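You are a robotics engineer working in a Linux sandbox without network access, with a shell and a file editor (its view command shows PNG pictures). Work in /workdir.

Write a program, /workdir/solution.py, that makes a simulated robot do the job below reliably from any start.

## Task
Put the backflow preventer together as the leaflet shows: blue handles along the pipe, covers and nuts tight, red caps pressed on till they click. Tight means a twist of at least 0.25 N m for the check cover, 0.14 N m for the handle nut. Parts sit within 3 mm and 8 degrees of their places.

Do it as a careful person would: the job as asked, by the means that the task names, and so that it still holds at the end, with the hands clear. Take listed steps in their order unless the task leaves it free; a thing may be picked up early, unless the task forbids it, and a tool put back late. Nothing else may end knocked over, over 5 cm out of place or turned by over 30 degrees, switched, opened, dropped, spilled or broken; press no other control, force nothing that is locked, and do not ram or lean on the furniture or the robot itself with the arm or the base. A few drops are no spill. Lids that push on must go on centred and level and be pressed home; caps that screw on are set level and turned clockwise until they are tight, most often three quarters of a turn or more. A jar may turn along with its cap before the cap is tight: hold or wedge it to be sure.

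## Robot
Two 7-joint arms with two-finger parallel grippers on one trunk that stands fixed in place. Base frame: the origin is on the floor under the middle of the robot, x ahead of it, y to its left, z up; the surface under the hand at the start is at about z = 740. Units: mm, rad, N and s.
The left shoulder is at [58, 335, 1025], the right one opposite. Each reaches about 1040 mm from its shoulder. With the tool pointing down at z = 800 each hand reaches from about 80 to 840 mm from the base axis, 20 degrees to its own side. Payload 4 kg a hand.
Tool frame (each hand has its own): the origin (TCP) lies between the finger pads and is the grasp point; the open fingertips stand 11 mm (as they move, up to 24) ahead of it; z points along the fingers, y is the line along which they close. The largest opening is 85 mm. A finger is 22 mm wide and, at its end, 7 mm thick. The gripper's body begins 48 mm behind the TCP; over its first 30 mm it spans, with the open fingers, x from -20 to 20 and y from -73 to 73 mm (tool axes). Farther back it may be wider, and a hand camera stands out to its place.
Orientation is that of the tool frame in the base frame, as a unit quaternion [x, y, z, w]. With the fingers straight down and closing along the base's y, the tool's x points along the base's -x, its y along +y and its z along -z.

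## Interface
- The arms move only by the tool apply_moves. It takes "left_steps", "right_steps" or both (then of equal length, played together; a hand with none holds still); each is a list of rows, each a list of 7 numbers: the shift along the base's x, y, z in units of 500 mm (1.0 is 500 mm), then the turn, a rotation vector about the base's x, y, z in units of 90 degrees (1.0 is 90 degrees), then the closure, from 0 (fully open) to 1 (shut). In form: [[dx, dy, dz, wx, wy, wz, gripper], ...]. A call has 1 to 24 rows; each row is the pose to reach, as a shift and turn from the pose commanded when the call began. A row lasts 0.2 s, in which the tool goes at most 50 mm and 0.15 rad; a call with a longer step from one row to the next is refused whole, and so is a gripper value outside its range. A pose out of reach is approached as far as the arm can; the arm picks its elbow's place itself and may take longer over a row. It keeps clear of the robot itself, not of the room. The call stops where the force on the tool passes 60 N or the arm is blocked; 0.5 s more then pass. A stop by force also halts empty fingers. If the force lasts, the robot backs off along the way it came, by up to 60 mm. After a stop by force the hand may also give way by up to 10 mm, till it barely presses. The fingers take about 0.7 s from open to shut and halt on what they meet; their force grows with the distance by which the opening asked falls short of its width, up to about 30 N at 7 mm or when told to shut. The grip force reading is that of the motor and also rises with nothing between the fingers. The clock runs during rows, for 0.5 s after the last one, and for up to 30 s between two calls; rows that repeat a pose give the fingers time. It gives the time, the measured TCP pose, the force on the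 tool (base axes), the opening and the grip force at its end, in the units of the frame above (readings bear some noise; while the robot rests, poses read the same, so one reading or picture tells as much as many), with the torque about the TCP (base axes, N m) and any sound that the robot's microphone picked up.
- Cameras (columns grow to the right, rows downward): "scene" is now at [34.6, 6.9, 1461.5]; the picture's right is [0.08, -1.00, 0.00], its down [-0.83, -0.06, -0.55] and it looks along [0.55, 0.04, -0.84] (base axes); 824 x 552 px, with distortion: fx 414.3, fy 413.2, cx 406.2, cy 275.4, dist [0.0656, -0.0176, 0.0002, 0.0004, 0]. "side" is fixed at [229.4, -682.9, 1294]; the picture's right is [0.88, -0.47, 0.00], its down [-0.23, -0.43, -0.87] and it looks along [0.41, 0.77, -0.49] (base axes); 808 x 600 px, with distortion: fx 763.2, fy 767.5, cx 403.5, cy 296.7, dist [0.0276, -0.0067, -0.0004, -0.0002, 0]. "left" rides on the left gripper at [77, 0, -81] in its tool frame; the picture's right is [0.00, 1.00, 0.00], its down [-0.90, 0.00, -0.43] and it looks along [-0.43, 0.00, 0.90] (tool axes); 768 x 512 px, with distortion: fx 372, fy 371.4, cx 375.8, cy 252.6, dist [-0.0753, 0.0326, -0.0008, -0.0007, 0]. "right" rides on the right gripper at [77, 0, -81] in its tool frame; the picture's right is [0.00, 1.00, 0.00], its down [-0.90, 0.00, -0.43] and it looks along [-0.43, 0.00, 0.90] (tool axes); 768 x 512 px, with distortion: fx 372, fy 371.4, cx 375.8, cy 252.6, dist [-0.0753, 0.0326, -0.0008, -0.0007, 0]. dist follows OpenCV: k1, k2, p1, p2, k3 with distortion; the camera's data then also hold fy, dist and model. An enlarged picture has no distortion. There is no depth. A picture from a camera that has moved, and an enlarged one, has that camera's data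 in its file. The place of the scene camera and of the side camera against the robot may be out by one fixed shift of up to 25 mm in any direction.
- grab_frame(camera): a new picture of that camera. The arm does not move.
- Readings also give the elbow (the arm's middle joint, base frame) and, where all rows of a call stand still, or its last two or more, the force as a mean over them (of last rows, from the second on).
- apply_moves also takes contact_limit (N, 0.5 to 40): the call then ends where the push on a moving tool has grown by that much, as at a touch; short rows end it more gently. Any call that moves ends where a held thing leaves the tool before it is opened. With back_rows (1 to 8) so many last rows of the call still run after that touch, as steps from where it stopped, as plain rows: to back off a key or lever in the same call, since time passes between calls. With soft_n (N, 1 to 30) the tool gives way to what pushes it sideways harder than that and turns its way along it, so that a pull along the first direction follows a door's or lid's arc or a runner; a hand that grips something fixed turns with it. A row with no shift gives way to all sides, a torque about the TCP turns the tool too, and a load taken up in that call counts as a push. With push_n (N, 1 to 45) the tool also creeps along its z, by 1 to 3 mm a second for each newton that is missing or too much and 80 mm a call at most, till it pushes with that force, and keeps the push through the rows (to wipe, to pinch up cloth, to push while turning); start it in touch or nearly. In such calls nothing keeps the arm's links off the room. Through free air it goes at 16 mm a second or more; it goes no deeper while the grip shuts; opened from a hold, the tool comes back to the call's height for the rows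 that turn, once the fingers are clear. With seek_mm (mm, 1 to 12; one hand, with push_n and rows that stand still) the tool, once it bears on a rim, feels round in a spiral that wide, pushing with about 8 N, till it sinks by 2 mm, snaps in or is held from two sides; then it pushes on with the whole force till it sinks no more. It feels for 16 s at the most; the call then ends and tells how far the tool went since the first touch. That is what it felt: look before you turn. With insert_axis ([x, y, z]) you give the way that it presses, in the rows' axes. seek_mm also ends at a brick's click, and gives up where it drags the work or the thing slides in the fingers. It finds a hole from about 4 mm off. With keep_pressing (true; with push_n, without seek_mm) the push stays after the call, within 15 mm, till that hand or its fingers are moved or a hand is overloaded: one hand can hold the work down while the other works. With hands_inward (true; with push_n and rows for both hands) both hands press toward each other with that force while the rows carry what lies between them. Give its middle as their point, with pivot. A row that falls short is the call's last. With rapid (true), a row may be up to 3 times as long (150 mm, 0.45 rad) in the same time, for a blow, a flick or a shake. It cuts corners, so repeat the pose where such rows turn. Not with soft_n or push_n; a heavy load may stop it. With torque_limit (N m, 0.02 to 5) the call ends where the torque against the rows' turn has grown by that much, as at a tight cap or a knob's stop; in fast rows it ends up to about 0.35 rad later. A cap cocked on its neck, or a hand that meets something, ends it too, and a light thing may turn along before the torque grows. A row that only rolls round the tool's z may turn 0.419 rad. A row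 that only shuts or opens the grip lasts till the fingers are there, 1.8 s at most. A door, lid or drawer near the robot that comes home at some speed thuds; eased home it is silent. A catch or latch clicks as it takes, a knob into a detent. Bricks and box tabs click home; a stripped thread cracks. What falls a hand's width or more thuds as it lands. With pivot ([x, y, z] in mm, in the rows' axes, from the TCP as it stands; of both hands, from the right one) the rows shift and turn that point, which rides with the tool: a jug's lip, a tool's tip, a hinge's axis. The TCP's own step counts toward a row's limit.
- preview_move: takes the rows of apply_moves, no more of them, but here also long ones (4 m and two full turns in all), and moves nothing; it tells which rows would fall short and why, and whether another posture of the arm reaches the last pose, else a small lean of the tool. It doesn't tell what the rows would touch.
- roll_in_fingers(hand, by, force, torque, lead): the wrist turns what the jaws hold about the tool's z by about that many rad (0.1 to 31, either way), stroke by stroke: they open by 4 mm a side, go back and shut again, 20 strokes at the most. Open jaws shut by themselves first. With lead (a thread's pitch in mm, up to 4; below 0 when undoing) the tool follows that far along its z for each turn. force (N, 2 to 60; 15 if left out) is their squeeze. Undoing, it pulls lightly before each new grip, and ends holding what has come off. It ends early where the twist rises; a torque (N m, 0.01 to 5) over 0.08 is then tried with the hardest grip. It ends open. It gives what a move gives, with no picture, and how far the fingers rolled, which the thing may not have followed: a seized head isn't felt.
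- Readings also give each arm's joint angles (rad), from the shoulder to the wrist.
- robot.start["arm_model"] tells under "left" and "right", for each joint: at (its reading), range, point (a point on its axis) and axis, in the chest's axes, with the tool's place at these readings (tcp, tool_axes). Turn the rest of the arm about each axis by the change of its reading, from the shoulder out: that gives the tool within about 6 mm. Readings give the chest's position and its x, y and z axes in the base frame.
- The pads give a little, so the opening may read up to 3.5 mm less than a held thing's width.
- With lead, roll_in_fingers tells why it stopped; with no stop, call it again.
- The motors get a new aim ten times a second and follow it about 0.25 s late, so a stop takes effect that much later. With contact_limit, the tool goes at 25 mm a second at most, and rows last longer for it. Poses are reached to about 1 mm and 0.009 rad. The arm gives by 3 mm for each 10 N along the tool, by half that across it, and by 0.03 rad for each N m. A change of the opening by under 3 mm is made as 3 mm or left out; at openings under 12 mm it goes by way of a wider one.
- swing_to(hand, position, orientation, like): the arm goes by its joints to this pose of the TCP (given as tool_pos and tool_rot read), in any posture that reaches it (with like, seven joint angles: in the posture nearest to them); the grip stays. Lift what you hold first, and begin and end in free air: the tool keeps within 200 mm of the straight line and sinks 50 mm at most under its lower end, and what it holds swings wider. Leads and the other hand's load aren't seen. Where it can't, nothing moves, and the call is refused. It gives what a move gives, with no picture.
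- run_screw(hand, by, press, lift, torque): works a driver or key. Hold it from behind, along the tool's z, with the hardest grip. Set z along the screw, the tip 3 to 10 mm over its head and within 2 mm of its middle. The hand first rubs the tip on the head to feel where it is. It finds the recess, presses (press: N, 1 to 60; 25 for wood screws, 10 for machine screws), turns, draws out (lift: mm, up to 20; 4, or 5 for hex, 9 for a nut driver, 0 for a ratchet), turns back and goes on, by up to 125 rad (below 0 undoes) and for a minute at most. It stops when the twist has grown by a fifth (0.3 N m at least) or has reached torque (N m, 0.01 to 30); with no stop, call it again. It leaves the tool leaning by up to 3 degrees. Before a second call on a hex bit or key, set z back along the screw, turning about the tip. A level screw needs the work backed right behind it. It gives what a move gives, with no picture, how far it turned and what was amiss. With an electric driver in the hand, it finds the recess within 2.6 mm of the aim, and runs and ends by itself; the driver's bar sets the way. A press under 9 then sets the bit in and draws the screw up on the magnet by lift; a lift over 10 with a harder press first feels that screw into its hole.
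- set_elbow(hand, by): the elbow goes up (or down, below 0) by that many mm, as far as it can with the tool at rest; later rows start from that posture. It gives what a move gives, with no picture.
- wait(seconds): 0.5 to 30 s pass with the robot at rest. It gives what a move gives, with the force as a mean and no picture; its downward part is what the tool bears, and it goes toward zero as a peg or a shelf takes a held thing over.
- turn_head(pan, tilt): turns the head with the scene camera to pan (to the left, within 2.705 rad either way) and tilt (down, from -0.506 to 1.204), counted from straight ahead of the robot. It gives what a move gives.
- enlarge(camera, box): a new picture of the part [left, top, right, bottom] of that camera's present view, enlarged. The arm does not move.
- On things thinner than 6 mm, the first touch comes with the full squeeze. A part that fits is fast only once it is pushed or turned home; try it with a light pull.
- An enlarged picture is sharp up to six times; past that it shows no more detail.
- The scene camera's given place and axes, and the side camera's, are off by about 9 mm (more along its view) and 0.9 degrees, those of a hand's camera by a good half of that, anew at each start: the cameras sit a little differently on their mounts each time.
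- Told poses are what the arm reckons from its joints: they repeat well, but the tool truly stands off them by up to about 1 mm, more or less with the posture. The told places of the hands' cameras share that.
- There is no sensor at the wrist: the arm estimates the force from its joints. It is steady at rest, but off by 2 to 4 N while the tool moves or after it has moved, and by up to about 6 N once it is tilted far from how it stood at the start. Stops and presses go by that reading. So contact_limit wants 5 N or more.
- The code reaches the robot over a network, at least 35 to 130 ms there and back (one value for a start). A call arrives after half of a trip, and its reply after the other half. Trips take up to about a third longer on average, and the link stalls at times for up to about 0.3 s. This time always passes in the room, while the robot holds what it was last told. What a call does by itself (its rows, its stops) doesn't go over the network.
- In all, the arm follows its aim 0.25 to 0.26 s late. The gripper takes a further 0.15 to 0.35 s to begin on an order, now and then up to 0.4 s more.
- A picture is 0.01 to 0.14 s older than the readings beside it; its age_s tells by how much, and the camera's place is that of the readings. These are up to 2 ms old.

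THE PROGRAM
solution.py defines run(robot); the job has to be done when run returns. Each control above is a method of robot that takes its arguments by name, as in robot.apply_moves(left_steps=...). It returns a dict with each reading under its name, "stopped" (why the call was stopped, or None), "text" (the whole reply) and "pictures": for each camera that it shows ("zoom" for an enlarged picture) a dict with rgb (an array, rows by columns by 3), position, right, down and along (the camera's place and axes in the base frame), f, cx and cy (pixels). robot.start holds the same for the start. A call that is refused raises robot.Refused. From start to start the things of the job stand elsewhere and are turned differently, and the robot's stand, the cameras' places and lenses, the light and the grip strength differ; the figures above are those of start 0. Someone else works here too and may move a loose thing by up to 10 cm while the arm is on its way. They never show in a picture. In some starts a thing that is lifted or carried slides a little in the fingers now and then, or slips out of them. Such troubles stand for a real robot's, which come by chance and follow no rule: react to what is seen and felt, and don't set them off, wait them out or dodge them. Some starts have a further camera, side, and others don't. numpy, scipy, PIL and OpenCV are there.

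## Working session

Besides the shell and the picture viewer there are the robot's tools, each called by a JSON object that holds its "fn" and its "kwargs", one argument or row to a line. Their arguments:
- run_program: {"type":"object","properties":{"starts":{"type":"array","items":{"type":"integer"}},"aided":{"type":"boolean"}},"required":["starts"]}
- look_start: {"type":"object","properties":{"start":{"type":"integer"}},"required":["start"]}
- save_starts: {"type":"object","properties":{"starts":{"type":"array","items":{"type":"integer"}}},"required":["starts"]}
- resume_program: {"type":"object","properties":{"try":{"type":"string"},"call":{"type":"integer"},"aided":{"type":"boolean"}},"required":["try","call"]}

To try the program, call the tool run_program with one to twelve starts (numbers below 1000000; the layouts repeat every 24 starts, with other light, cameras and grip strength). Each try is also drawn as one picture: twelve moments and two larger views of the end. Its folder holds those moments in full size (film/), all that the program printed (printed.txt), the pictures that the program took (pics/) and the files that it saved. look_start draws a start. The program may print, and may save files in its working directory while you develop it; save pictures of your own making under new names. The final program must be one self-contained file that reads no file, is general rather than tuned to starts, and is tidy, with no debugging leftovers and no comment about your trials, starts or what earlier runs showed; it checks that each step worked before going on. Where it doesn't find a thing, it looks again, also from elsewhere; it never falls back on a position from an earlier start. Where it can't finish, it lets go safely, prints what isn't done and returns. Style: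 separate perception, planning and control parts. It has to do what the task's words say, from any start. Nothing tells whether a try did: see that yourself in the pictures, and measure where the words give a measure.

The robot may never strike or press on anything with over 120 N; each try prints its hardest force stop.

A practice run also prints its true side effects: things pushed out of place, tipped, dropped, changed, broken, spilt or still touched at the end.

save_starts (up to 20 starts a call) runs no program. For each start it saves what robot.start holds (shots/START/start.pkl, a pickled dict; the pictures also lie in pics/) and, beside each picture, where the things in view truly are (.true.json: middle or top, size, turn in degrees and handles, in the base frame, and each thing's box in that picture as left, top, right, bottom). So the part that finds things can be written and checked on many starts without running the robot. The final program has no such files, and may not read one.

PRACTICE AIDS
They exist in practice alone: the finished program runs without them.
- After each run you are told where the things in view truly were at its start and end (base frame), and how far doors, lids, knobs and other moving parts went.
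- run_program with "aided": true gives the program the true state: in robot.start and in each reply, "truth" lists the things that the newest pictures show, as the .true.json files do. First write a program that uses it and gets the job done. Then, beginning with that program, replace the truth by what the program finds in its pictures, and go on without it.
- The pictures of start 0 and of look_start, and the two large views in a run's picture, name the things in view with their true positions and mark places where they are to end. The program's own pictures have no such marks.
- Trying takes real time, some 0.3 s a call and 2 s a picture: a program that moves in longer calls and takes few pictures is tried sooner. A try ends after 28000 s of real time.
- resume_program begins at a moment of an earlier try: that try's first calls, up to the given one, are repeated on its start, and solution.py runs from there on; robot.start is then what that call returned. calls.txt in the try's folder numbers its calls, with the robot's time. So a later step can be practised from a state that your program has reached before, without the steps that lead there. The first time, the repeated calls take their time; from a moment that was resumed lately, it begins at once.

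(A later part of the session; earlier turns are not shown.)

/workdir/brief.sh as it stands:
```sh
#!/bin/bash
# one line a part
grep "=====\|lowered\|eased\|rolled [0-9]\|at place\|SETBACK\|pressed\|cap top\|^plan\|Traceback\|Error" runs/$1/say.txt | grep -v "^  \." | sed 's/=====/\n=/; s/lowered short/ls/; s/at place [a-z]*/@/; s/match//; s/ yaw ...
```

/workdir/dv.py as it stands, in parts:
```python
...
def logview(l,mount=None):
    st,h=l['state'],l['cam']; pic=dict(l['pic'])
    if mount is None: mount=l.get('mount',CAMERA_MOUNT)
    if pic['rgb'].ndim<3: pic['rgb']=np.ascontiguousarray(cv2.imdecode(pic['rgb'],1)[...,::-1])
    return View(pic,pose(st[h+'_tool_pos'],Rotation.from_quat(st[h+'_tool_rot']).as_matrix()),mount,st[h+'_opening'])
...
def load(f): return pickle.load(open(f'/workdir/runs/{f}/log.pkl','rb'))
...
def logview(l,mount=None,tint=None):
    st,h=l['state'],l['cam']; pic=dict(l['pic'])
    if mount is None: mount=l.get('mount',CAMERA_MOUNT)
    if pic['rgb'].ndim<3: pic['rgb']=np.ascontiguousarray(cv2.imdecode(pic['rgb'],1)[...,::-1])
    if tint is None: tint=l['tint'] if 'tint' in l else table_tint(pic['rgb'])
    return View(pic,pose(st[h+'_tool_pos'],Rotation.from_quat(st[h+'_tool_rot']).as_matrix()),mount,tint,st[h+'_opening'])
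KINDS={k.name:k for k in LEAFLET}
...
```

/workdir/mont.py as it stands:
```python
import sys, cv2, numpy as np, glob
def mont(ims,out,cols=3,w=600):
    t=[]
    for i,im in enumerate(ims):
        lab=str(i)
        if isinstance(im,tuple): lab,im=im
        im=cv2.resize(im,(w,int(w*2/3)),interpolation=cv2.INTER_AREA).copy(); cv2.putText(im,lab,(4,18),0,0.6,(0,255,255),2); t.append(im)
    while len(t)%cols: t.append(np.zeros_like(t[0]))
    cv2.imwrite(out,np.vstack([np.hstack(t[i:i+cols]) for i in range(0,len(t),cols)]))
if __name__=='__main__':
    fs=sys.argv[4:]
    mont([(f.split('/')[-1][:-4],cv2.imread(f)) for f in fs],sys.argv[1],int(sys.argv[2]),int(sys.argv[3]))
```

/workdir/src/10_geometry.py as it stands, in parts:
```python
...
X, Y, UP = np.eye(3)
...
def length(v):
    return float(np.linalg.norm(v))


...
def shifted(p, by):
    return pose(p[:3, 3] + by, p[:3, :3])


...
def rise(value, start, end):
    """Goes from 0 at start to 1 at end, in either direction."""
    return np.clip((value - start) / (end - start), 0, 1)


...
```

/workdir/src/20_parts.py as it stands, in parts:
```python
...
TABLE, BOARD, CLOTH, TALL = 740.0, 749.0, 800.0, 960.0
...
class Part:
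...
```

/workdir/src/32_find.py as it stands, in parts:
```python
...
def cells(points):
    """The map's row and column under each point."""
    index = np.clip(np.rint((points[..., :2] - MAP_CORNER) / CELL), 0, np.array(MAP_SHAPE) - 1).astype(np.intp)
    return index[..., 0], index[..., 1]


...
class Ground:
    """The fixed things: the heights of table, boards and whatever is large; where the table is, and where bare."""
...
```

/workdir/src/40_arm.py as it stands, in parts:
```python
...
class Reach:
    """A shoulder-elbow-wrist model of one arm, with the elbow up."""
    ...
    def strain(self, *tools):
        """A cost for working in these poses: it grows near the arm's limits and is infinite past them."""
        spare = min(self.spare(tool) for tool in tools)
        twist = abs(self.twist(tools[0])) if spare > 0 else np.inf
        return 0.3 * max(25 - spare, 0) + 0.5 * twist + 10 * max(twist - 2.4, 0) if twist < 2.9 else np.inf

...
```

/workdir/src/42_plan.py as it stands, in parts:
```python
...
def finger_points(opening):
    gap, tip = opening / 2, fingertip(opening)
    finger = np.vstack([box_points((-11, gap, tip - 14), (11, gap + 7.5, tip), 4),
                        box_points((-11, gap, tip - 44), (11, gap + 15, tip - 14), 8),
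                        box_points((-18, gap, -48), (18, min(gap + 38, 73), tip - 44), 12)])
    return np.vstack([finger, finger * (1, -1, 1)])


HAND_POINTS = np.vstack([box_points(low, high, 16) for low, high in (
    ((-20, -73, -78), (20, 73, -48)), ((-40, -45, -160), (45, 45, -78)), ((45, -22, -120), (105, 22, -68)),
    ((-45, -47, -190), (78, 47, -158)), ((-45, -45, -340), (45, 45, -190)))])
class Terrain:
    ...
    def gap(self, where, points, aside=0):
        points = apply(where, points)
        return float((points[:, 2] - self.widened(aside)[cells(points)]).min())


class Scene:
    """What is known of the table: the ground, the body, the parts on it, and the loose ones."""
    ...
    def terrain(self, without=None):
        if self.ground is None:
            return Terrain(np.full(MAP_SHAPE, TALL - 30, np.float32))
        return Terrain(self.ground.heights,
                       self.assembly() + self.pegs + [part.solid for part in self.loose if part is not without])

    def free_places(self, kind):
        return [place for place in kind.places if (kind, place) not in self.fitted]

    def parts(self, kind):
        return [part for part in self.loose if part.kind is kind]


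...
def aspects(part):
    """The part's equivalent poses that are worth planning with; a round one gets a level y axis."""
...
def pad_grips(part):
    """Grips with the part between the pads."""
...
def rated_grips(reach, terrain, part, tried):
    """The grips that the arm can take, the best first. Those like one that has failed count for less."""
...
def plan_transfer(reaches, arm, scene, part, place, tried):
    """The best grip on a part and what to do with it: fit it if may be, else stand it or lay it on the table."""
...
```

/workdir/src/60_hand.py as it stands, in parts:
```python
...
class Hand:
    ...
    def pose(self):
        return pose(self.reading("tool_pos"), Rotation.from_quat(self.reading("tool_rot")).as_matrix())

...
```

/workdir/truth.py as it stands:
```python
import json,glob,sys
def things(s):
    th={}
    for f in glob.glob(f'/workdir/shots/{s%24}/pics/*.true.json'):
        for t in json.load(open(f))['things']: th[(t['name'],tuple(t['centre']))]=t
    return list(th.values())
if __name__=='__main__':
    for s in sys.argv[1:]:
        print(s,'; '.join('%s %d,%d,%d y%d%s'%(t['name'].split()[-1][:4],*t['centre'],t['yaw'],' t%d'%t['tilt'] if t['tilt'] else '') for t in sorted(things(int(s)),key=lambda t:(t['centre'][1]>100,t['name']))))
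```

```bash
cd /workdir && ./brief.sh 024_start42 330 | grep -v "^gasket.*no way" | cut -c1-330; n=$(grep -n "===== gasket" runs/024_start42/say.txt | head -1 | cut -d: -f1); sed -n "$((n)),$((n+48))p" runs/024_start42/say.txt | cut -c1-260
```

```text
cap left (-86, -40) [717. 299. 758.] 122.5 real 212  ls -0.22 [-0.31 -0.13]  @ [-0.19 -0.06 1.56] tilt 0.0 0.72 HOME cap top 71.35 ['heard: snap']  @ [0.22 0.11 0.34] tilt 0.2 0.80 HOME 
cap right (0, -40) [ 734. -172. 757.] 185.5 real 306  SETBACK cap Setback the cap has moved 
cap right (86, -40) [ 734. -173. 757.] 209.6 real 333 SETBACK cap Missing the cap is not where it was seen 
cap right (86, -40) [ 714. -255. 757.] 262.7 real 415  ls 0.42 [-0.04 -0.27]  @ [ 0.07 -0.27 1.83] tilt 0.3 0.74 HOME cap top 72.49 [] cap top 71.39 ['heard: snap']  @ [0.26 0.15 0.64] tilt 0.1 0.79 HOME 
cap right (0, -40) [ 761. -373. 757.] 327.5 real 509 plan (10, 11, 7) w 16.8 cost 0.9 lean 10 -> (0, -40) cost 0.6 drop 0.0 lean 10 ls 0.38 [ 0. -0.11]  @ [0.03 0. 1.79] tilt 0.1 0.81 HOME cap top 72.47 [] cap top 71.57 ['heard: snap']  @ [0.02 0.12 0.88] tilt 0.3 0.76 HOME 
seat left (-42, 0) [492. 467. 759.] 381.5 real 592 plan (0, 27, 5) w 36 cost 4.9 lean 23 -> (-42, 0) cost 1.0 drop 0.8 lean 0 ls -0.15 [ 0.04 -0. ]  @ [0.12 0.2 0.4 ] tilt 0.2 0.79 HOME 
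seat right (42, 0) [ 526. -204. 765.] 430.7 real 659 plan (0, 27, 5) w 36 cost 1.6 lean 0 -> (42, 0) cost 1.0 drop 0.8 lean 0 ls 0.14 [-0.2 -0.37]  @ [ 0.06 -0.29 0.46] tilt 0.2 0.75 HOME 
poppet left (-42, 0) [459. 409. 762.] 471.2 real 715  ls 0.20 [-0.24 0.44]  @ [-0.07 0.71 0.56] tilt 0.3 0.72 HOME 
poppet right (42, 0) [ 545. -270. 776.] 512.3 real 771  ls 0.59 [-0.62 -0.14]  @ [-0.47 -0.32 1.2 ] tilt 0.2 0.63 HOME 
spring left (-42, 0) [391. 294. 757.] 553.3 real 835  ls 0.64 [-0.87 0.07]  @ [ 0.02 -0.04 -2.86] tilt 1.3 0.49 HOME 
spring right (42, 0) [ 487. -267. 759.] 596.1 real 899  ls 0.15 [ 0.09 -0.13]  @ [-0.04 -0.44 -0.43] tilt 0.2 0.69 HOME 
gasket left (-42, 0) [616. 270. 760.] 647.1 real 975 plan () w 8.8 cost 17.5 lean 36 -> (-42, 0) cost 8.2 drop 0.0 lean 36 SETBACK gasket Missing the gasket is not in the hand 
cover right (42, 0) [ 616. -275. 768.] 962.8 real 1359  ls -0.00 [ 0.38 -0.29] r 7.5 h 77.5 tips 105.10 r 7.5 h 75.7 tips 103.00 r 3.2 h 75.0 tips 101.40  @ [ 0.29 -0.14 0.19] tilt 0.2 0.76 HOME 
cover left (-42, 0) [618. 481. 764.] 1122.0 real 1678 plan (0, 34, 7) w 31.4 cost 1.6 lean 16 -> (-42, 0) cost 0.0 drop 0.0 lean 0 ls 0.24 [-0.18 -0.22] r 7.5 h 77.5 tips 104.66 r 7.5 h 75.7 tips 102.36 r 3.3 h 74.9 tips 102.06  @ [-0.22 0.06 0.13] tilt 0.1 0.76 HOME 
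handle right (128, 0) [ 615. -350. 755.] 1274.6 real 2022  ls 0.09 [-0.1 -0.39]  @ [-0.41 0.01 0.53] tilt 1.0 0.71 HOME 
handle left (-128, 0) [741. 495. 743.] 1313.7 real 2089 plan (10, 7, 2) w 17.6 cost 8.2 lean 10 -> (-128, 0) cost 0.9 drop 0.0 lean 10 ls 0.89 [ 0.08 -0.27]  @ [ 0. -0.1 1.39] tilt 0.2 0.81 HOME 
nut right (128, 0) [ 681. -350. 760.] 1357.0 real 2160  ls 1.14 [-0.09 -0.41] r 7.5 h 84.8 tips 88.72 r 7.5 h 83.3 tips 81.32 r 7.5 h 81.8 tips 80.42 r 7.5 h 80.3 tips 80.72 r 7.5 h 78.8 tips 79.72 r 0.2 h 78.4 tips 80.42  @ [-0.03 -0.36 0.65] tilt 1.0 0.81 HOME 
nut left (-128, 0) [683. 420. 762.] 1601.6 real 2794  ls 0.66 [-0.88 0.23] r 7.5 h 84.8 tips 86.74 r 7.5 h 83.3 tips 80.94 r 7.5 h 81.8 tips 79.54 r 7.5 h 80.3 tips 79.44 r 7.5 h 78.8 tips 79.04 r 0.2 h 78.4 tips 80.84  @ [-0.2 -0. 0.35] tilt 0.6 0.84 HOME 

===== gasket left (-42, 0) [616. 270. 760.] 647.1 real 975
  .376 651.7  right_s=19 [399.9, -450.5, 999.6] F[1.9, 2.1, -0.3] T0.0 o60.5/0.1 q[-0.5, 1.1, 0.2]
  .377 654.6  left_st=12 [604.0, 274.1, 857.6] F[0.7, -0.6, 2.3] T-0.08 o40.3/0.1 q[-0.6, 1.1, -0.1]
  .379 659.9  left_st=23 [611.3, 276.9, 858.7] F[2.3, -0.5, -0.4] T-0.2 o40.3/0.1 q[-0.1, 0.8, -2.0]
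inspect gasket [615.31 270.78 762.05] moved [-0.32  1.15  2.02] foot 760.1 tilt 0.0 match 0.67 out 0.73
plan () w 8.8 cost 17.5 lean 36 -> (-42, 0) cost 8.2 drop 0.0 lean 36
  .381 665.5  left_st=22 [615.2, 313.0, 792.4] F[2.3, -2.4, 0.8] T-0.25 o14.4/0.1 q[-0.9, 1.0, 0.1]
last look match 0.66 all 0.66 [ 0.22  0.17 -0.15]
  .383 666.8  left_st=3 [615.1, 312.9, 795.7] F[1.2, -2.4, -0.9] T-0.26 o14.4/0.0 q[-0.9, 1.0, 0.1]
  .384 668.5  contact=6.0 left_st=6 [614.9, 302.2, 780.7] F[2.1, -1.8, 0.2] T-0.07 o14.4/0.1 q[-0.9, 0.9, 0.1]
  .385 671.1  contact=5 left_st=10 [614.9, 302.6, 776.6] F[1.7, -1.3, 4.0] T-0.11 o14.9/1.1 q[-0.9, 0.9, 0.1]
  .386 672.5  left_st=2 [615.3, 300.8, 778.7] F[0.2, -2.9, 6.2] T-0.15 o7.9/17.5 q[-0.9, 0.9, 0.1]
  .387 673.9  contact=15 left_st=10 [615.0, 302.3, 788.3] F[1.0, -2.2, -1.1] T-0.23 o1.9/0.0 q[-0.9, 0.9, 0.1] stopped in row 6 (left hand): the held thing left the tool; the commanded pose is now the measured one
SETBACK gasket Missing the gasket is not in the hand
  .388 675.2  left_st=2 [615.0, 302.2, 788.4] F[0.7, -2.2, -1.3] T-0.21 o9.6/0.0 q[-0.9, 0.9, 0.1]
  .389 677.0  left_st=6 [614.3, 319.6, 812.5] F[0.6, -1.8, -1.3] T-0.27 o10.1/0.0 q[-0.9, 1.0, 0.1]
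  .390 679.8  left_st=11 [419.7, 230.0, 1010.0] F[1.6, -0.2, 0.5] T-0.2 o0.0/27.9 q[-0.9, 1.1, -0.5]
  .392 681.9  left_st=7 [560.3, 229.5, 1009.9] F[1.5, -0.5, 1.1] T-0.1 o0.0/27.0 q[-0.8, 0.9, -0.6]
  .394 683.9  left_st=7 [720.4, 230.1, 1009.6] F[1.0, -0.3, -0.4] T-0.1 o0.0/26.8 q[-0.7, 0.9, -0.6]
  .396 686.6  left_st=10 [720.2, 499.8, 1009.8] F[2.2, -1.0, -0.4] T-0.03 o0.0/27.4 q[-0.8, 0.9, -0.1]
  .398 688.7  left_st=7 [559.7, 499.4, 1010.2] F[2.7, -1.5, 0.1] T0.03 o0.0/27.4 q[-0.9, 0.9, 0.0]
  .400 690.7  left_st=7 [419.9, 500.2, 1009.7] F[2.1, 0.4, 0.4] T-0.06 o0.0/27.1 q[-1.0, 1.1, 0.2]
  .402 692.2  left_st=4 [399.8, 470.3, 1000.4] F[1.4, 0.5, 0.4] T-0.07 o0.0/27.3 q[-1.0, 1.2, 0.1]
  .403 695.8  right_s=15 [419.9, -29.7, 1009.5] F[1.9, 2.1, -0.2] T-0.04 o0.0/25.4 q[-0.7, 1.2, -1.0]
  .405 697.9  right_s=7 [560.3, -29.8, 1009.8] F[1.3, 0.9, -0.1] T0.08 o0.0/25.0 q[-0.6, 1.1, -1.0]
  .407 699.9  right_s=7 [720.2, -30.4, 1010.5] F[1.6, 1.7, -0.7] T-0.09 o0.0/25.3 q[-0.5, 1.1, -0.8]
  .409 702.8  right_s=11 [719.9, -310.4, 1010.0] F[0.4, -0.1, -1.9] T-0.09 o0.0/25.4 q[-0.6, 0.8, -0.4]
  .411 704.9  right_s=7 [560.0, -310.2, 1009.5] F[2.7, 1.6, 0.9] T-0.03 o0.0/25.5 q[-0.8, 0.8, -0.4]
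  .413 706.9  right_s=7 [419.7, -309.9, 1009.7] F[1.8, 1.6, -1.4] T-0.07 o0.0/25.7 q[-0.8, 1.1, -0.2]
survey body [558.94  92.37 740.02] -167.9802712122702 0.6403902617921708
stock cover[618. 481. 764.] t16 r0.78; cover[ 616. -275.  768.] t0 r0.63; handle[ 615. -350.  755.] t0 r0.88; handle[741. 495. 743.] t0 r0.79; gasket[ 615. -200.  759.] t0 r0.59; gasket[617. 267. 761.] t10 r0.57; nut[ 681. -350.  760.] t0 r0.55; nut[683. 420. 
slide [0. 0. 0.]
===== gasket left (-42, 0) [617. 267. 761.] 706.9 real 1060
  .415 717.7  right_s=7 [399.9, -450.0, 1000.1] F[2.9, 0.2, -0.5] T-0.05 o0.0/25.7 q[-0.7, 1.2, 0.2]
  .416 720.7  left_st=12 [604.2, 267.6, 858.7] F[2.2, 0.2, 1.1] T-0.01 o40.1/0.0 q[-0.7, 1.1, -0.5]
  .418 726.0  left_st=23 [610.1, 261.7, 859.4] F[2.4, -0.6, -0.2] T-0.02 o40.1/0.0 q[-1.1, 1.2, 1.4]
inspect gasket [615.53 267.43 762.19] moved [-1.07 -0.02  0.83] foot 756.1 tilt 10.7 match 0.65 out 0.71
  .420 731.7  left_st=23 [611.3, 269.8, 859.9] F[0.9, 0.6, -0.2] T-0.18 o40.1/0.1 q[-0.7, 0.9, -0.8]
  .421 735.7  left_st=17 [612.3, 275.1, 859.7] F[1.7, 0.0, 0.1] T-0.07 o40.1/0.0 q[-0.3, 0.8, -2.1]
inspect gasket [615.51 267.54 762.08] moved [-1.1   0.09  0.71] foot 756.0 tilt 10.6 match 0.62 out 0.72
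SETBACK gasket Setback there is no way to take the gasket
  .423 737.6  left_st=2 [612.2, 275.1, 859.6] F[1.4, -0.1, 0.1] T-0.06 o48.0/0.0 q[-0.3, 0.8, -2.2]
  .424 739.4  left_st=6 [609.1, 280.3, 889.0] F[2.8, -1.9, -0.9] T-0.25 o48.0/0.1 q[-0.3, 0.9, -2.1]
===== gasket left (-42, 0) [616. 268. 762.] 739.4 real 1096
  .425 741.2  left_st=6 [617.7, 255.0, 859.9] F[1.5, 0.6, 1.1] T-0.13 o40.1/0.1 q[-0.3, 1.1, -2.1]
  .427 746.5  left_st=23 [622.3, 262.5, 860.1] F[-1.0, -0.6, -0.6] T-0.12 o40.1/0.1 q[-0.8, 1.5, 0.1]
inspect gasket [615.77 267.47 762.05] moved [ 0.26 -0.06 -0.03] foot 755.8 tilt 11.1 match 0.68 out 0.70
  .429 751.0  left_st=17 [608.4, 261.8, 860.9] F[1.0, 0.3, -0.3] T-0.14 o40.1/0.1 q[-1.1, 1.2, 1.5]
inspect gasket [615.56 267.47 762.07] moved [ 0.06 -0.07 -0.01] foot 755.8 tilt 11.2 match 0.66 out 0.75
```

```bash
cd /workdir && cat dv.py show.py
```

```text
"""development helpers (new core)"""
import pickle, sys, glob, json, time, os
os.environ['OPENBLAS_NUM_THREADS']='1'
import numpy as np, cv2
from mont import mont
for f in sorted(glob.glob('/workdir/src/[1-9]*.py')): exec(compile(open(f).read(),f,'exec'))
np.set_printoptions(precision=2, suppress=True, linewidth=170)
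def logview(l,mount=None):
    st,h=l['state'],l['cam']; pic=dict(l['pic'])
    if mount is None: mount=l.get('mount',CAMERA_MOUNT)
    if pic['rgb'].ndim<3: pic['rgb']=np.ascontiguousarray(cv2.imdecode(pic['rgb'],1)[...,::-1])
    return View(pic,pose(st[h+'_tool_pos'],Rotation.from_quat(st[h+'_tool_rot']).as_matrix()),mount,st[h+'_opening'])
def draw(view,items,scale=1,spacing=5,crop=False):
    im=cv2.resize(view.rgb[...,::-1],None,fx=scale,fy=scale,interpolation=cv2.INTER_CUBIC)
    for k,(shape,T) in enumerate(items):
        e,s=shape.outline(apply(inverse(T),view.pose[:3,3]),spacing/view.focal[0]/scale)
        P=apply(T,shape.on_edges(e,s)[0]); P=P[apply(inverse(view.pose),P)[:,2]>5]
        for u in (view.project(P)+.5)*scale-.5:
            if abs(u).max()<5000: cv2.circle(im,tuple(int(round(v*16)) for v in u),10,[(0,255,0),(255,0,255),(0,255,255),(255,255,0)][k%4],-1,cv2.LINE_AA,4)
    if crop:
        c=view.project(apply(items[0][1],items[0][0].vertices))*scale; lo,hi=c.min(0),c.max(0); m=(lo+hi)/2; r=max((hi-lo)[1],(hi-lo)[0]/1.5)*.58*crop
        im=cv2.warpAffine(im,np.array([[1,0,-m[0]+1.5*r],[0,1,-m[1]+r]])*(150/r),(450,300),flags=cv2.INTER_CUBIC)
    return im
def load(f): return pickle.load(open(f'/workdir/runs/{f}/log.pkl','rb'))
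_tint={}
def logview(l,mount=None,tint=None):
    st,h=l['state'],l['cam']; pic=dict(l['pic'])
    if mount is None: mount=l.get('mount',CAMERA_MOUNT)
    if pic['rgb'].ndim<3: pic['rgb']=np.ascontiguousarray(cv2.imdecode(pic['rgb'],1)[...,::-1])
    if tint is None: tint=l['tint'] if 'tint' in l else table_tint(pic['rgb'])
    return View(pic,pose(st[h+'_tool_pos'],Rotation.from_quat(st[h+'_tool_rot']).as_matrix()),mount,tint,st[h+'_opening'])
KINDS={k.name:k for k in LEAFLET}
def mapim(m,lo=0,hi=1): return cv2.cvtColor(np.uint8(255*rise(np.float32(m),lo,hi))[::-1,::-1],cv2.COLOR_GRAY2BGR)
"""show RUN n1 n2 ... : logged pictures (by call number) with their fits"""
from dv import *
def picture(l,size=(480,320),raw=False):
    v=logview(l); items=[]
    for f in l.get('fits',[]):
        if 'kind' in f and not raw: items.append((BODY if f['kind']=='body' else KINDS[f['kind']].shape,f['pose']))
    im=cv2.resize(draw(v,items[-2:],1,7),size,interpolation=cv2.INTER_AREA)
    cv2.putText(im,'%d %s'%(l['n'],l['tag']),(4,16),0,.5,(255,255,255),2); cv2.putText(im,'%d %s'%(l['n'],l['tag']),(4,16),0,.5,(0,0,0),1); return im
if __name__=='__main__':
    L=load(sys.argv[1]); ims=[]
    for a in sys.argv[2:]:
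        raw=a.endswith('r'); a=a.rstrip('r')
        lo,hi=(a.split('-')*2)[:2] if '-' in a else (a,a)
        ims+=[picture(l,raw=raw) for l in L if int(lo)<=l['n']<=int(hi)]
    ims+=[ims[0]*0]*(-len(ims)%3)
    cv2.imwrite('tmp/a.png',np.vstack([np.hstack(ims[k:k+3]) for k in range(0,len(ims),3)]))
```

```bash
cd /workdir && rm -f tmp/a.png; python3 show.py 024_start42 378r 380r 382r 417 419 422; grep -n "===== gasket" -A14 runs/024_start{33,39,46}/say.txt | grep "contact=5\|contact=15\|_s=2 \|_st=2 \|inspect" | cut -c1-200; python3 truth.py 18 | head -40
```

```text
runs/024_start33/say.txt-341-inspect gasket [674.82 279.46 761.74] moved [-0.11 -0.13  0.14] foot 759.8 tilt 0.0 match 0.67 out 0.70
runs/024_start33/say.txt-348-  .359 636.5  contact=5 left_st=10 [652.6, 257.2, 775.9] F[-1.5, -0.3, 3.5] T0.15 o14.8/1.2 q[0.3, 0.5, -0.4]
runs/024_start33/say.txt-349-  .360 637.9  left_st=2 [653.9, 257.7, 778.3] F[-1.5, 1.9, 7.9] T-0.24 o7.6/22.1 q[0.3, 0.5, -0.4]
runs/024_start33/say.txt-350-  .361 640.5  contact=15 left_st=10 [652.5, 257.1, 799.2] F[-1.8, -1.0, -0.5] T-0.08 o7.6/22.0 q[0.3, 0.5, -0.3]
runs/024_start33/say.txt-375-inspect gasket [ 665.1  -200.11  761.98] moved [1.   0.48 1.87] foot 760.0 tilt 0.0 match 0.63 out 0.73
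runs/024_start33/say.txt-382-  .389 693.7  contact=5 right_s=10 [642.4, -223.0, 776.2] F[-0.2, 0.6, 3.4] T-0.19 o15.1/0.0 q[-0.6, 0.1, -0.1]
runs/024_start33/say.txt-383-  .390 695.4  right_s=2 [643.5, -221.9, 778.6] F[-1.5, 0.6, 8.3] T-0.35 o7.9/37.4 q[-0.6, 0.1, -0.1]
runs/024_start33/say.txt-384-  .391 698.0  contact=15 right_s=10 [642.4, -222.0, 799.7] F[-1.0, 0.1, 0.8] T-0.2 o7.9/37.6 q[-0.6, 0.1, -0.2]
runs/024_start39/say.txt-342-inspect gasket [708.82 302.37 761.94] moved [-3.83 -0.93 -0.32] foot 760.0 tilt 0.0 match 0.61 out 0.73
runs/024_start39/say.txt-348-  .357 631.5  contact=5 left_st=10 [681.7, 285.8, 776.6] F[0.4, 0.4, 4.7] T0.29 o14.9/0.4 q[0.1, 0.4, -0.5]
runs/024_start39/say.txt-349-  .358 632.9  left_st=2 [683.6, 286.5, 778.6] F[1.5, 1.0, 7.5] T0.19 o7.6/19.2 q[0.1, 0.4, -0.5]
runs/024_start39/say.txt-350-  .359 635.6  contact=15 left_st=10 [681.9, 285.9, 799.8] F[0.3, -0.2, 1.2] T0.12 o7.6/18.9 q[0.0, 0.5, -0.4]
runs/024_start39/say.txt-375-inspect gasket [ 715.87 -200.9   762.27] moved [-1.56  0.88 -0.09] foot 760.3 tilt 0.0 match 0.66 out 0.67
runs/024_start39/say.txt-382-  .387 689.7  contact=5 right_s=10 [693.0, -222.2, 776.9] F[-0.8, 0.0, 4.0] T-0.3 o14.9/0.6 q[-0.4, 0.2, 0.0]
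runs/024_start39/say.txt-383-  .388 691.5  right_s=2 [693.7, -222.0, 779.4] F[0.5, -0.7, 6.8] T-0.11 o7.9/31.2 q[-0.4, 0.2, 0.0]
runs/024_start39/say.txt-384-  .389 694.1  contact=15 right_s=10 [693.1, -222.0, 799.8] F[0.8, -0.1, -0.5] T-0.19 o7.9/30.6 q[-0.4, 0.3, -0.0]
runs/024_start46/say.txt-481-inspect gasket [ 660.2  -238.55  761.51] moved [ 0.63 -0.53  1.18] foot 759.6 tilt 0.0 match 0.67 out 0.75
runs/024_start46/say.txt-487-  .499 886.9  contact=5 right_s=10 [638.0, -261.2, 775.8] F[-0.2, -1.1, 4.7] T0.11 o15.2/1.0 q[-0.7, 0.1, -0.9]
runs/024_start46/say.txt-488-  .500 888.5  right_s=2 [640.0, -260.4, 778.2] F[0.9, 0.2, 6.2] T-0.06 o7.6/35.4 q[-0.7, 0.1, -0.9]
runs/024_start46/say.txt-489-  .501 891.0  contact=15 right_s=10 [638.1, -260.7, 799.4] F[-0.2, 0.0, -0.2] T-0.2 o7.6/35.2 q[-0.7, 0.1, -0.9]
runs/024_start46/say.txt-535-inspect gasket [664.66 230.02 762.63] moved [-0.35 -0.5   1.12] foot 760.7 tilt 0.0 match 0.68 out 0.72
runs/024_start46/say.txt-541-  .543 951.2  contact=5 left_st=10 [643.4, 253.2, 776.8] F[0.9, -1.7, 2.9] T0.24 o14.8/0.1 q[-0.7, 0.1, -1.0]
runs/024_start46/say.txt-542-  .544 952.8  left_st=2 [644.3, 252.3, 779.2] F[1.1, -1.9, 7.1] T-0.04 o8.0/36.4 q[-0.7, 0.1, -1.0]
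runs/024_start46/say.txt-543-  .545 955.3  contact=15 left_st=10 [642.6, 253.7, 800.8] F[1.4, -1.8, -0.6] T-0.07 o8.0/36.3 q[-0.8, 0.2, -1.0]
18 prev 558,93,785 y-168; cove 615,-275,769 y-90; popp 545,-270,776 y-90; seat 526,-204,765 y82; spri 487,-267,756 y-133; gask 615,-200,761 y-90; nut 680,-350,761 y-90; hand 615,-350,755 y-90; cove 619,479,767 y123 t18; popp 460,410,763 y-5; seat 493,468,761 y-89 t23; spri 391,295,756 y-50; gask 616,271,761 y-91; nut 682,420,760 y-90; hand 742,495,745 y152; cap 716,300,757 y33
```

View /workdir/tmp/a.png

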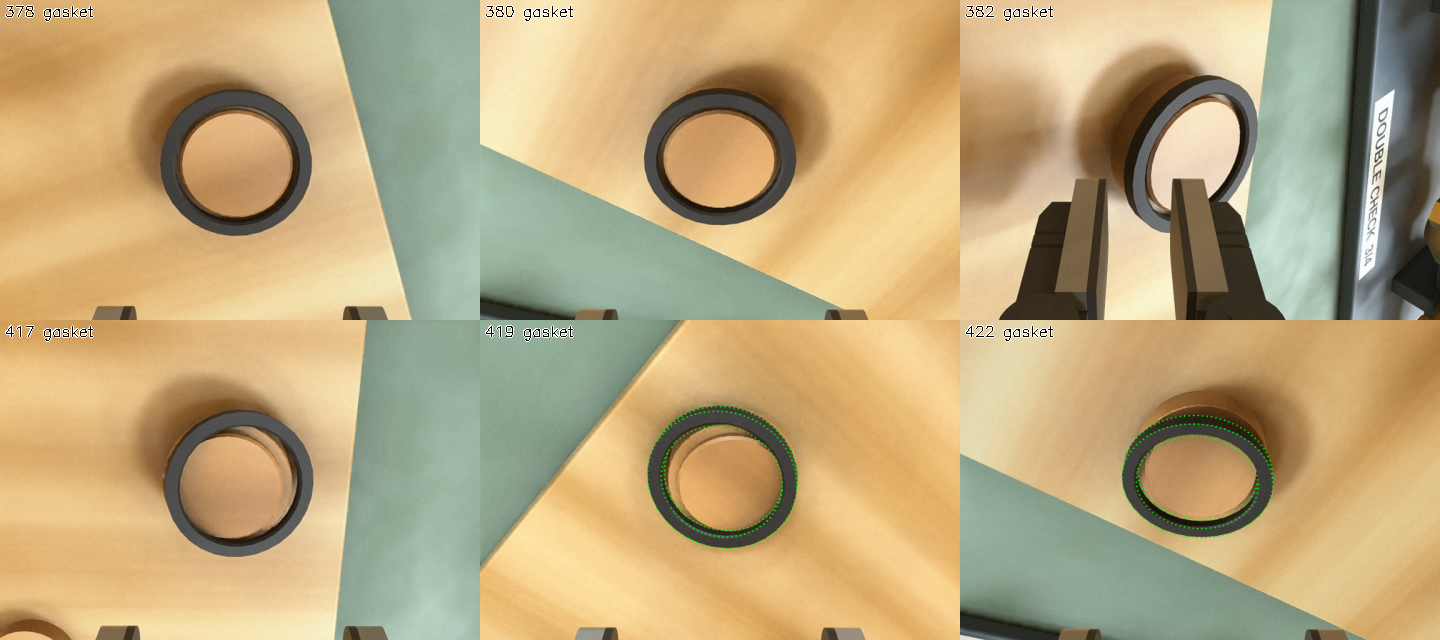

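```bash
cd /workdir && cat t_plan.py | head -40; cat > rs.py <<'EOF'
"""restore a scene from a log"""
from dv import *
start=pickle.load(open('shots/0/start.pkl','rb'))
reaches=[Reach(start['arm_model'][s],np.array(start['chest position'])) for s in ('left','right')]
def scene_at(L,n):
    f=[f for l in L if l['n']<=n for f in l.get('fits',[]) if 'ground' in f][-1]
    sc=Scene(); sc.body=f['body']; h,b=f['ground']; sc.ground=Ground(np.float32(h),None,b); sc.loose=[Part(KINDS[k],p) for k,p in f['loose']]
    return sc
def last_fit(L,n,what='inspect'):
    f=[f for l in L if l['n']<=n for f in l.get('fits',[]) if f.get('what')==what][-1]; return Part(KINDS[f['kind']],f['pose'])
def groundim(sc):
    t=sc.terrain().heights; im=cv2.applyColorMap(np.uint8(255*rise(t,730,900)),cv2.COLORMAP_JET); im[~sc.ground.bare&(t<=TABLE)]=(90,90,90); return np.ascontiguousarray(im[::-1,::-1])
EOF
python3 - <<'EOF'
from rs import *
ims=[]
for run,n,arm in (('024_start42',423,0),('024_start28',180,1)):
    L=load(run); sc=scene_at(L,n); part=last_fit(L,n); old=min(sc.parts(part.kind),key=lambda p:length(p.middle-part.middle)); sc.loose.remove(old); sc.loose.append(part)
    t=sc.terrain(without=part); print(part.middle,t.heights[cells(part.middle)])
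    g=rated_grips(reaches[arm],t,part,[]); print(len(g),[(x.family[1:],round(x.cost,1)) for x in g[:3]])
    print(plan_transfer(reaches,arm,sc,part,sc.free_places(part.kind)[0],[]))
    ims.append(groundim(sc))
cv2.imwrite('tmp/a.png',np.hstack(ims))
EOF
```

```text
from dv import *
import truth as T
st=pickle.load(open('shots/0/start.pkl','rb'))
R=[Reach(st['arm_model'][s],np.array(st['chest position'])) for s in ('left','right')]
def scene_of(s):
    B,h,bare,P=pickle.load(open(f'tmp/world{s}.pkl','rb'))
    sc=Scene(); sc.ground=Ground(h,None,bare); sc.body=B; sc.loose=[Part(KINDS[n],p) for n,p in P]
    for p in sc.loose:
        if p.kind is NUT: p.pose=pose([*p.middle[:2],757.5],turn(heading(p.pose[:3,0])*UP))
        if p.kind is GASKET: p.pose=pose([*p.middle[:2],759.2])
        elif p.foot<TABLE+3: p.pose[2,3]+=TABLE-p.foot
        elif abs(p.foot-BOARD)<3.5: p.pose[2,3]+=BOARD-p.foot
    return sc
if __name__=='__main__':
  for s in map(int,sys.argv[1:]):
    sc=scene_of(s); t0=time.time(); d=plan_slide(R,sc)
    g=[slide_grip(r,sc.body,d) for r in R]
    print(s,'body',sc.body[:2,3].round(),'yaw %.0f'%np.degrees(heading(sc.body[:3,0])),'slide',d[:2],'margin %.0f->%.0f'%(reach_margin(R,sc.body),reach_margin(R,shifted(sc.body,d))),'grip',np.round([x[0] for x in g]),'%.1fs'%(time.time()-t0))
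    foot=np.zeros(MAP_SHAPE,np.float32); stamp(foot,block((-174,-74,0),(174,74,1)),sc.body); sc.ground.bare|=foot>0
    sc.body=shifted(sc.body,d); out=[]
    for k in LEAFLET:
        for _ in range(7):
            if not sc.parts(k): break
            t0=time.time(); p,arm,place=assign(R,sc,k); grip,se=plan_transfer(R,arm,sc,p,place,[])
            sc.loose.remove(p)
            if grip is None: out.append('%s NOGRIP %s t%.0f'%(k.name,p.middle.round(),np.degrees(p.tilt))); continue
            tool=se.target@grip.tool; lean=lambda t:np.degrees(angle_between(t[:3,2],-UP))
            o='%s%s'%(k.name[:3],'LR'[arm])
            if lean(grip.pose)>1 or lean(tool)>1 or se.place is None or grip.cost>12: o+='(t%.0f %s pick%.0f/%.0f set%.0f/%.0f drop%.1f%s %.1fs)'%(np.degrees(p.tilt),grip.family[1:],lean(grip.pose),grip.cost,lean(tool),se.cost,se.drop,'' if se.place else ' RELAY %s'%se.target[:2,3],time.time()-t0)
            else: o+=str(grip.family[2:]).replace(' ','')
            out.append(o)
            if se.place: sc.fitted[k,place]=pose((*place,k.home))
            else: sc.loose.append(Part(k,se.target))
    print('    ',' '.join(out),flush=True)
[615.51 267.54 762.08] 749.0
21 [((), 4.1), ((), 4.2), ((), 4.3)]
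(Grip(part=Part(kind=Kind(name='gasket', shape=<dv.Shape object at 0x7f37c47cee50>, places=[(-42, 0), (42, 0)], entry=108, rest=90, home=83.1, snag=5, slack=4, holds=[Hold(width=45.2, heights=(3.1,), lines=(0, 15, 30, 45, 60, 75, 90, 105, 120, 135, 150, 165, 180, 195, 210, 225, 240, 255, 270, 285, 300, 315, 330, 345), floor=-inf, squeeze=27, pitch=0.1)], spin=0.0, two_way=True, tight=0.0, lead=0.0), pose=array([[ -0.18,  -0.98,   0.03, 615.44],
       [  0.97,  -0.18,  -0.18, 267.89],
       [  0.18,  -0.  ,   0.98, 760.16],
       [  0.  ,   0.  ,   0.  ,   1.  ]]), match=1.0), hold=Hold(width=8.8, heights=(), lines=(0, 15, 30, 45, 60, 75, 90, 105, 120, 135, 150, 165, 180, 195, 210, 225, 240, 255, 270, 285, 300, 315, 330, 345), floor=-inf, squeeze=6.8, pitch=np.float64(1.3089969389957472)), tool=array([[-0.  , -0.81, -0.59, 31.49],
       [-1.  ,  0.  ,  0.  ,  0.  ],
       [ 0.  ,  0.59, -0.81, 17.89],
       [ 0.  ,  0.  ,  0.  ,  1.  ]]), opening=15, family=(0,), cost=4.123479580220202), Setting(cost=8.220291563016927, target=array([[  0.54,  -0.84,   0.  , 600.08],
       [  0.84,   0.54,   0.  , 101.14],
       [ -0.  ,   0.  ,   1.  , 829.99],
       [  0.  ,   0.  ,   0.  ,   1.  ]]), drop=0, place=(-42, 0)))
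[778.01 -47.28 748.54] 740.0
29 [((90, 11, 2), 84.1), ((-90, 11, 2), 84.9), ((90, 14, 2), 87.2)]
(None, None)
```

View /workdir/tmp/a.png

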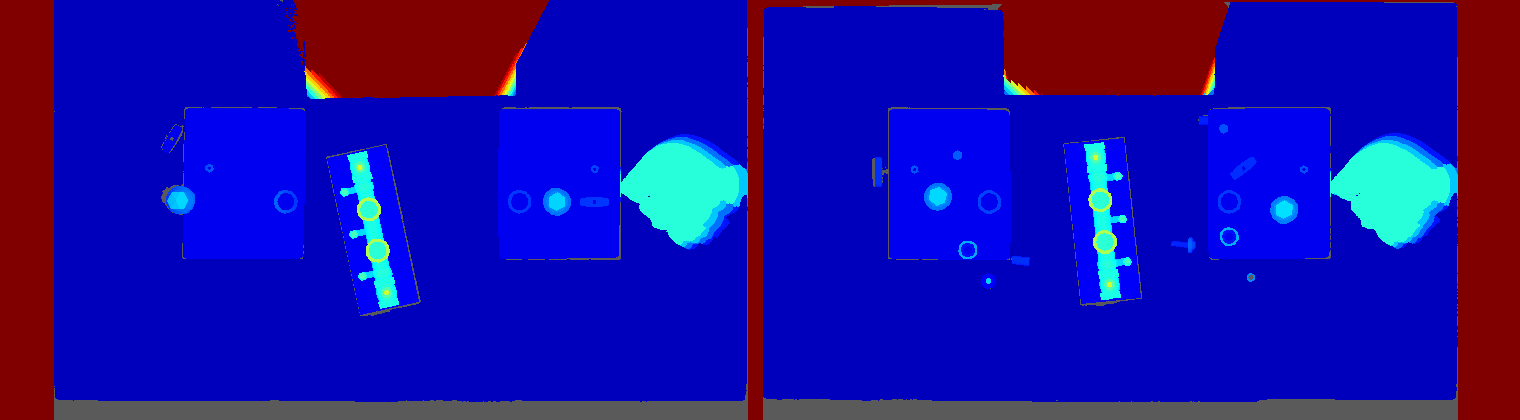

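```bash
cd /workdir && rm -f tmp/a.png; python3 show.py 024_start28 174r 176r 179 183r 185r 188; python3 - <<'EOF'
from rs import *
for run,n,arm in (('024_start28',180,1),('024_start28',180,0)):
    L=load(run); sc=scene_at(L,n); part=last_fit(L,n); old=min(sc.parts(part.kind),key=lambda p:length(p.middle-part.middle)); sc.loose.remove(old); sc.loose.append(part)
    t=sc.terrain(without=part); print(part.middle,part.pose[:3,2])
    print(t.heights[cells(np.array([[778,y,0] for y in range(-30,-70,-2)]))])
    reach=reaches[arm]
    for a in aspects(part):
        for g in pad_grips(a):
            if g.family[2]==11 and g.family[3] in (7,2) or g.family[2]==14 and g.family[3]==2:
                tool=g.pose; gap=min(t.gap(tool,finger_points(g.opening)),t.gap(tool,finger_points(g.hold.width)))
                if abs(tool[2,1])<0.1: print(g.family[1:],tool[:3,2].round(2),tool[:3,0].round(1),'gap %.1f hand %.0f strain %.1f'%(gap,t.gap(tool,HAND_POINTS,6),reach.strain(tool,g.approach,shifted(tool,25*UP))))
    break
EOF
```

```text
[778.01 -47.28 748.54] [ 0.  1. -0.]
[740. 740. 740. 740. 740. 740. 740. 740. 740. 740. 740. 740. 740. 740. 749. 749. 749. 749. 749. 749.]
(50, 11, 7) [-0.   -0.65 -0.76] [ 0.   0.8 -0.6] gap -194.5 hand -175 strain inf
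(50, 11, 2) [-0.   -0.65 -0.76] [ 0.   0.8 -0.6] gap -190.7 hand -171 strain inf
(50, 14, 2) [-0.   -0.65 -0.76] [ 0.   0.8 -0.6] gap -190.7 hand -171 strain inf
(60, 11, 7) [-0.   -0.5  -0.86] [ 0.   0.9 -0.5] gap -188.1 hand -165 strain inf
(60, 11, 2) [-0.   -0.5  -0.86] [ 0.   0.9 -0.5] gap -183.8 hand -161 strain inf
(60, 14, 2) [-0.   -0.5  -0.86] [ 0.   0.9 -0.5] gap -183.8 hand -161 strain inf
(70, 11, 7) [-0.   -0.35 -0.94] [ 0.   0.9 -0.3] gap -182.5 hand -157 strain inf
(70, 11, 2) [-0.   -0.35 -0.94] [ 0.   0.9 -0.3] gap -177.8 hand -152 strain inf
(70, 14, 2) [-0.   -0.35 -0.94] [ 0.   0.9 -0.3] gap -177.8 hand -152 strain inf
(80, 11, 7) [-0.   -0.18 -0.98] [ 0.   1.  -0.2] gap -177.8 hand -151 strain inf
(80, 11, 2) [-0.   -0.18 -0.98] [ 0.   1.  -0.2] gap -172.9 hand -146 strain inf
(80, 14, 2) [-0.   -0.18 -0.98] [ 0.   1.  -0.2] gap -172.9 hand -146 strain inf
(90, 11, 7) [-0. -0. -1.] [ 0.  1. -0.] gap -174.1 hand -146 strain inf
(90, 11, 2) [-0. -0. -1.] [ 0.  1. -0.] gap -169.1 hand -141 strain inf
(90, 14, 2) [-0. -0. -1.] [ 0.  1. -0.] gap -169.1 hand -141 strain inf
(100, 11, 7) [ 0.    0.17 -0.99] [0.  1.  0.2] gap -146.5 hand -144 strain inf
(100, 11, 2) [ 0.    0.17 -0.99] [0.  1.  0.2] gap -141.5 hand -139 strain inf
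(100, 14, 2) [ 0.    0.17 -0.99] [0.  1.  0.2] gap -156.6 hand -139 strain inf
(110, 11, 7) [ 0.    0.34 -0.94] [0.  0.9 0.3] gap -115.1 hand -118 strain inf
(110, 11, 2) [ 0.    0.34 -0.94] [0.  0.9 0.3] gap -95.4 hand -99 strain inf
(110, 14, 2) [ 0.    0.34 -0.94] [0.  0.9 0.3] gap -125.4 hand -129 strain inf
(120, 11, 7) [ 0.    0.5  -0.87] [0.  0.9 0.5] gap -47.0 hand -60 strain inf
(120, 11, 2) [ 0.    0.5  -0.87] [0.  0.9 0.5] gap -27.6 hand -41 strain inf
(120, 14, 2) [ 0.    0.5  -0.87] [0.  0.9 0.5] gap -80.7 hand -56 strain inf
(130, 11, 7) [ 0.    0.64 -0.77] [0.  0.8 0.6] gap -41.1 hand -18 strain 8.0
(130, 11, 2) [ 0.    0.64 -0.77] [0.  0.8 0.6] gap -1.0 hand 0 strain 7.9
(130, 14, 2) [ 0.    0.64 -0.77] [0.  0.8 0.6] gap -37.3 hand 0 strain 8.0
(-130, 11, 7) [ 0.    0.64 -0.77] [-0.  -0.8 -0.6] gap -41.1 hand -18 strain 8.0
(-130, 11, 2) [ 0.    0.64 -0.77] [-0.  -0.8 -0.6] gap -1.0 hand 0 strain 7.8
(-130, 14, 2) [ 0.    0.64 -0.77] [-0.  -0.8 -0.6] gap -37.3 hand 0 strain 7.9
(-120, 11, 7) [ 0.    0.5  -0.87] [-0.  -0.9 -0.5] gap -47.0 hand -60 strain inf
(-120, 11, 2) [ 0.    0.5  -0.87] [-0.  -0.9 -0.5] gap -27.6 hand -41 strain inf
(-120, 14, 2) [ 0.    0.5  -0.87] [-0.  -0.9 -0.5] gap -80.7 hand -56 strain inf
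(-110, 11, 7) [ 0.    0.34 -0.94] [-0.  -0.9 -0.3] gap -115.1 hand -118 strain inf
(-110, 11, 2) [ 0.    0.34 -0.94] [-0.  -0.9 -0.3] gap -95.4 hand -99 strain inf
(-110, 14, 2) [ 0.    0.34 -0.94] [-0.  -0.9 -0.3] gap -125.4 hand -129 strain inf
(-100, 11, 7) [ 0.    0.17 -0.99] [-0.  -1.  -0.2] gap -146.5 hand -144 strain inf
(-100, 11, 2) [ 0.    0.17 -0.99] [-0.  -1.  -0.2] gap -141.5 hand -139 strain inf
(-100, 14, 2) [ 0.    0.17 -0.99] [-0.  -1.  -0.2] gap -156.6 hand -139 strain inf
(-90, 11, 7) [-0. -0. -1.] [-0. -1.  0.] gap -174.1 hand -146 strain inf
(-90, 11, 2) [-0. -0. -1.] [-0. -1.  0.] gap -169.1 hand -141 strain inf
(-90, 14, 2) [-0. -0. -1.] [-0. -1.  0.] gap -169.1 hand -141 strain inf
(-80, 11, 7) [-0.   -0.18 -0.98] [-0.  -1.   0.2] gap -177.8 hand -151 strain inf
(-80, 11, 2) [-0.   -0.18 -0.98] [-0.  -1.   0.2] gap -172.9 hand -146 strain inf
(-80, 14, 2) [-0.   -0.18 -0.98] [-0.  -1.   0.2] gap -172.9 hand -146 strain inf
(-70, 11, 7) [-0.   -0.35 -0.94] [-0.  -0.9  0.3] gap -182.5 hand -157 strain inf
(-70, 11, 2) [-0.   -0.35 -0.94] [-0.  -0.9  0.3] gap -177.8 hand -152 strain inf
(-70, 14, 2) [-0.   -0.35 -0.94] [-0.  -0.9  0.3] gap -177.8 hand -152 strain inf
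(-60, 11, 7) [-0.   -0.5  -0.86] [-0.  -0.9  0.5] gap -188.1 hand -165 strain inf
(-60, 11, 2) [-0.   -0.5  -0.86] [-0.  -0.9  0.5] gap -183.8 hand -161 strain inf
(-60, 14, 2) [-0.   -0.5  -0.86] [-0.  -0.9  0.5] gap -183.8 hand -161 strain inf
(-50, 11, 7) [-0.   -0.65 -0.76] [-0.  -0.8  0.6] gap -194.5 hand -175 strain inf
(-50, 11, 2) [-0.   -0.65 -0.76] [-0.  -0.8  0.6] gap -190.7 hand -171 strain inf
(-50, 14, 2) [-0.   -0.65 -0.76] [-0.  -0.8  0.6] gap -190.7 hand -171 strain inf
```

View /workdir/tmp/a.png

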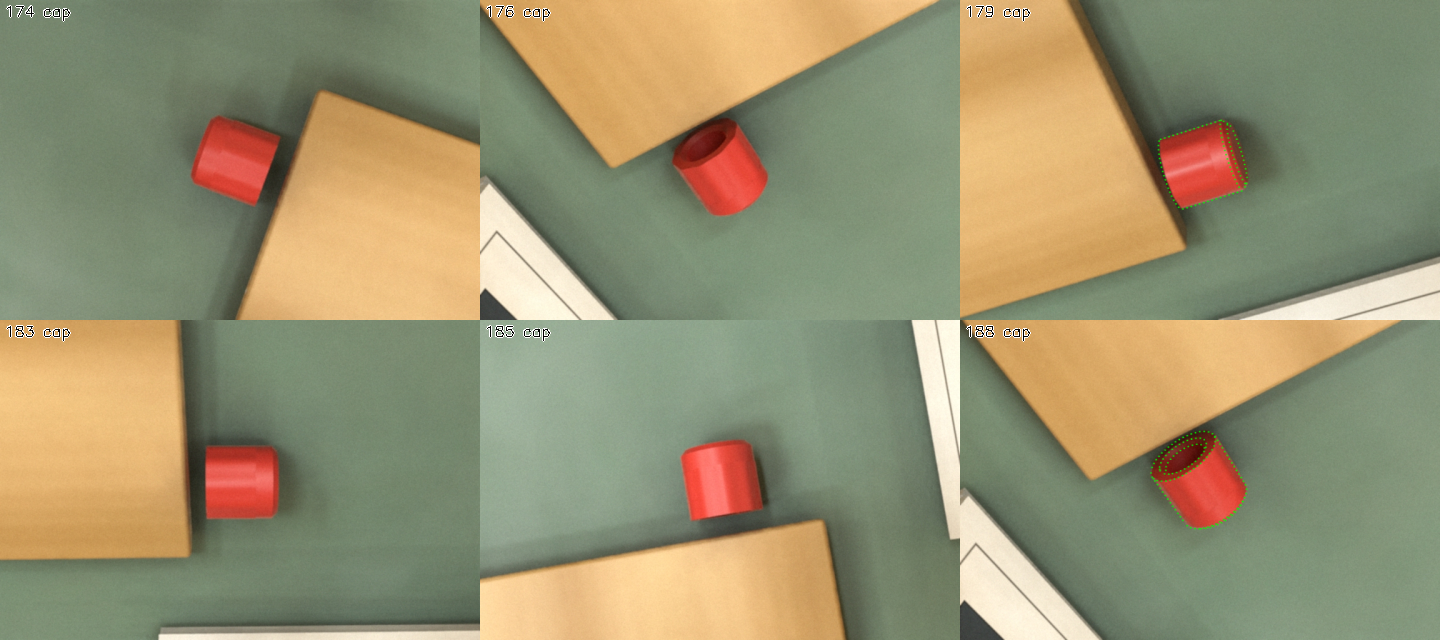

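```bash
cd /workdir && rm -f tmp/a.png; ls shots | tr '\n' ' '; python3 - <<'EOF'
from rs import *
a=cv2.imread('start0/pics/000_side.png'); L=load('024_start28')
S=[l for l in L if l['tag']=='survey'][-12:]
print([(l['n'],l['state'][l['cam']+'_tool_pos']) for l in S])
ims=[cv2.resize(logview(S[k]).rgb[...,::-1],(450,300)) for k in (1,2,7,8)]
cv2.imwrite('tmp/a.png',np.hstack([a,np.vstack([np.hstack(ims[:2]),np.hstack(ims[2:])])]))
EOF
```

```text
0 1 10 11 12 13 14 15 16 17 18 19 2 20 21 22 23 3 4 5 6 7 8 9 [(575, [719.5, 440.0, 1010.1]), (577, [579.8, 439.8, 1009.9]), (579, [440.2, 440.2, 1010.5]), (582, [440.5, -89.7, 1009.5]), (584, [580.0, -90.2, 1010.1]), (586, [720.5, -89.6, 1010.5]), (588, [720.0, -370.6, 1010.0]), (590, [579.9, -369.7, 1010.2]), (592, [439.7, -369.7, 1010.5]), (594, [439.7, 131.1, 922.4]), (596, [440.8, 139.4, 922.6]), (599, [451.3, 131.2, 923.5])]
```

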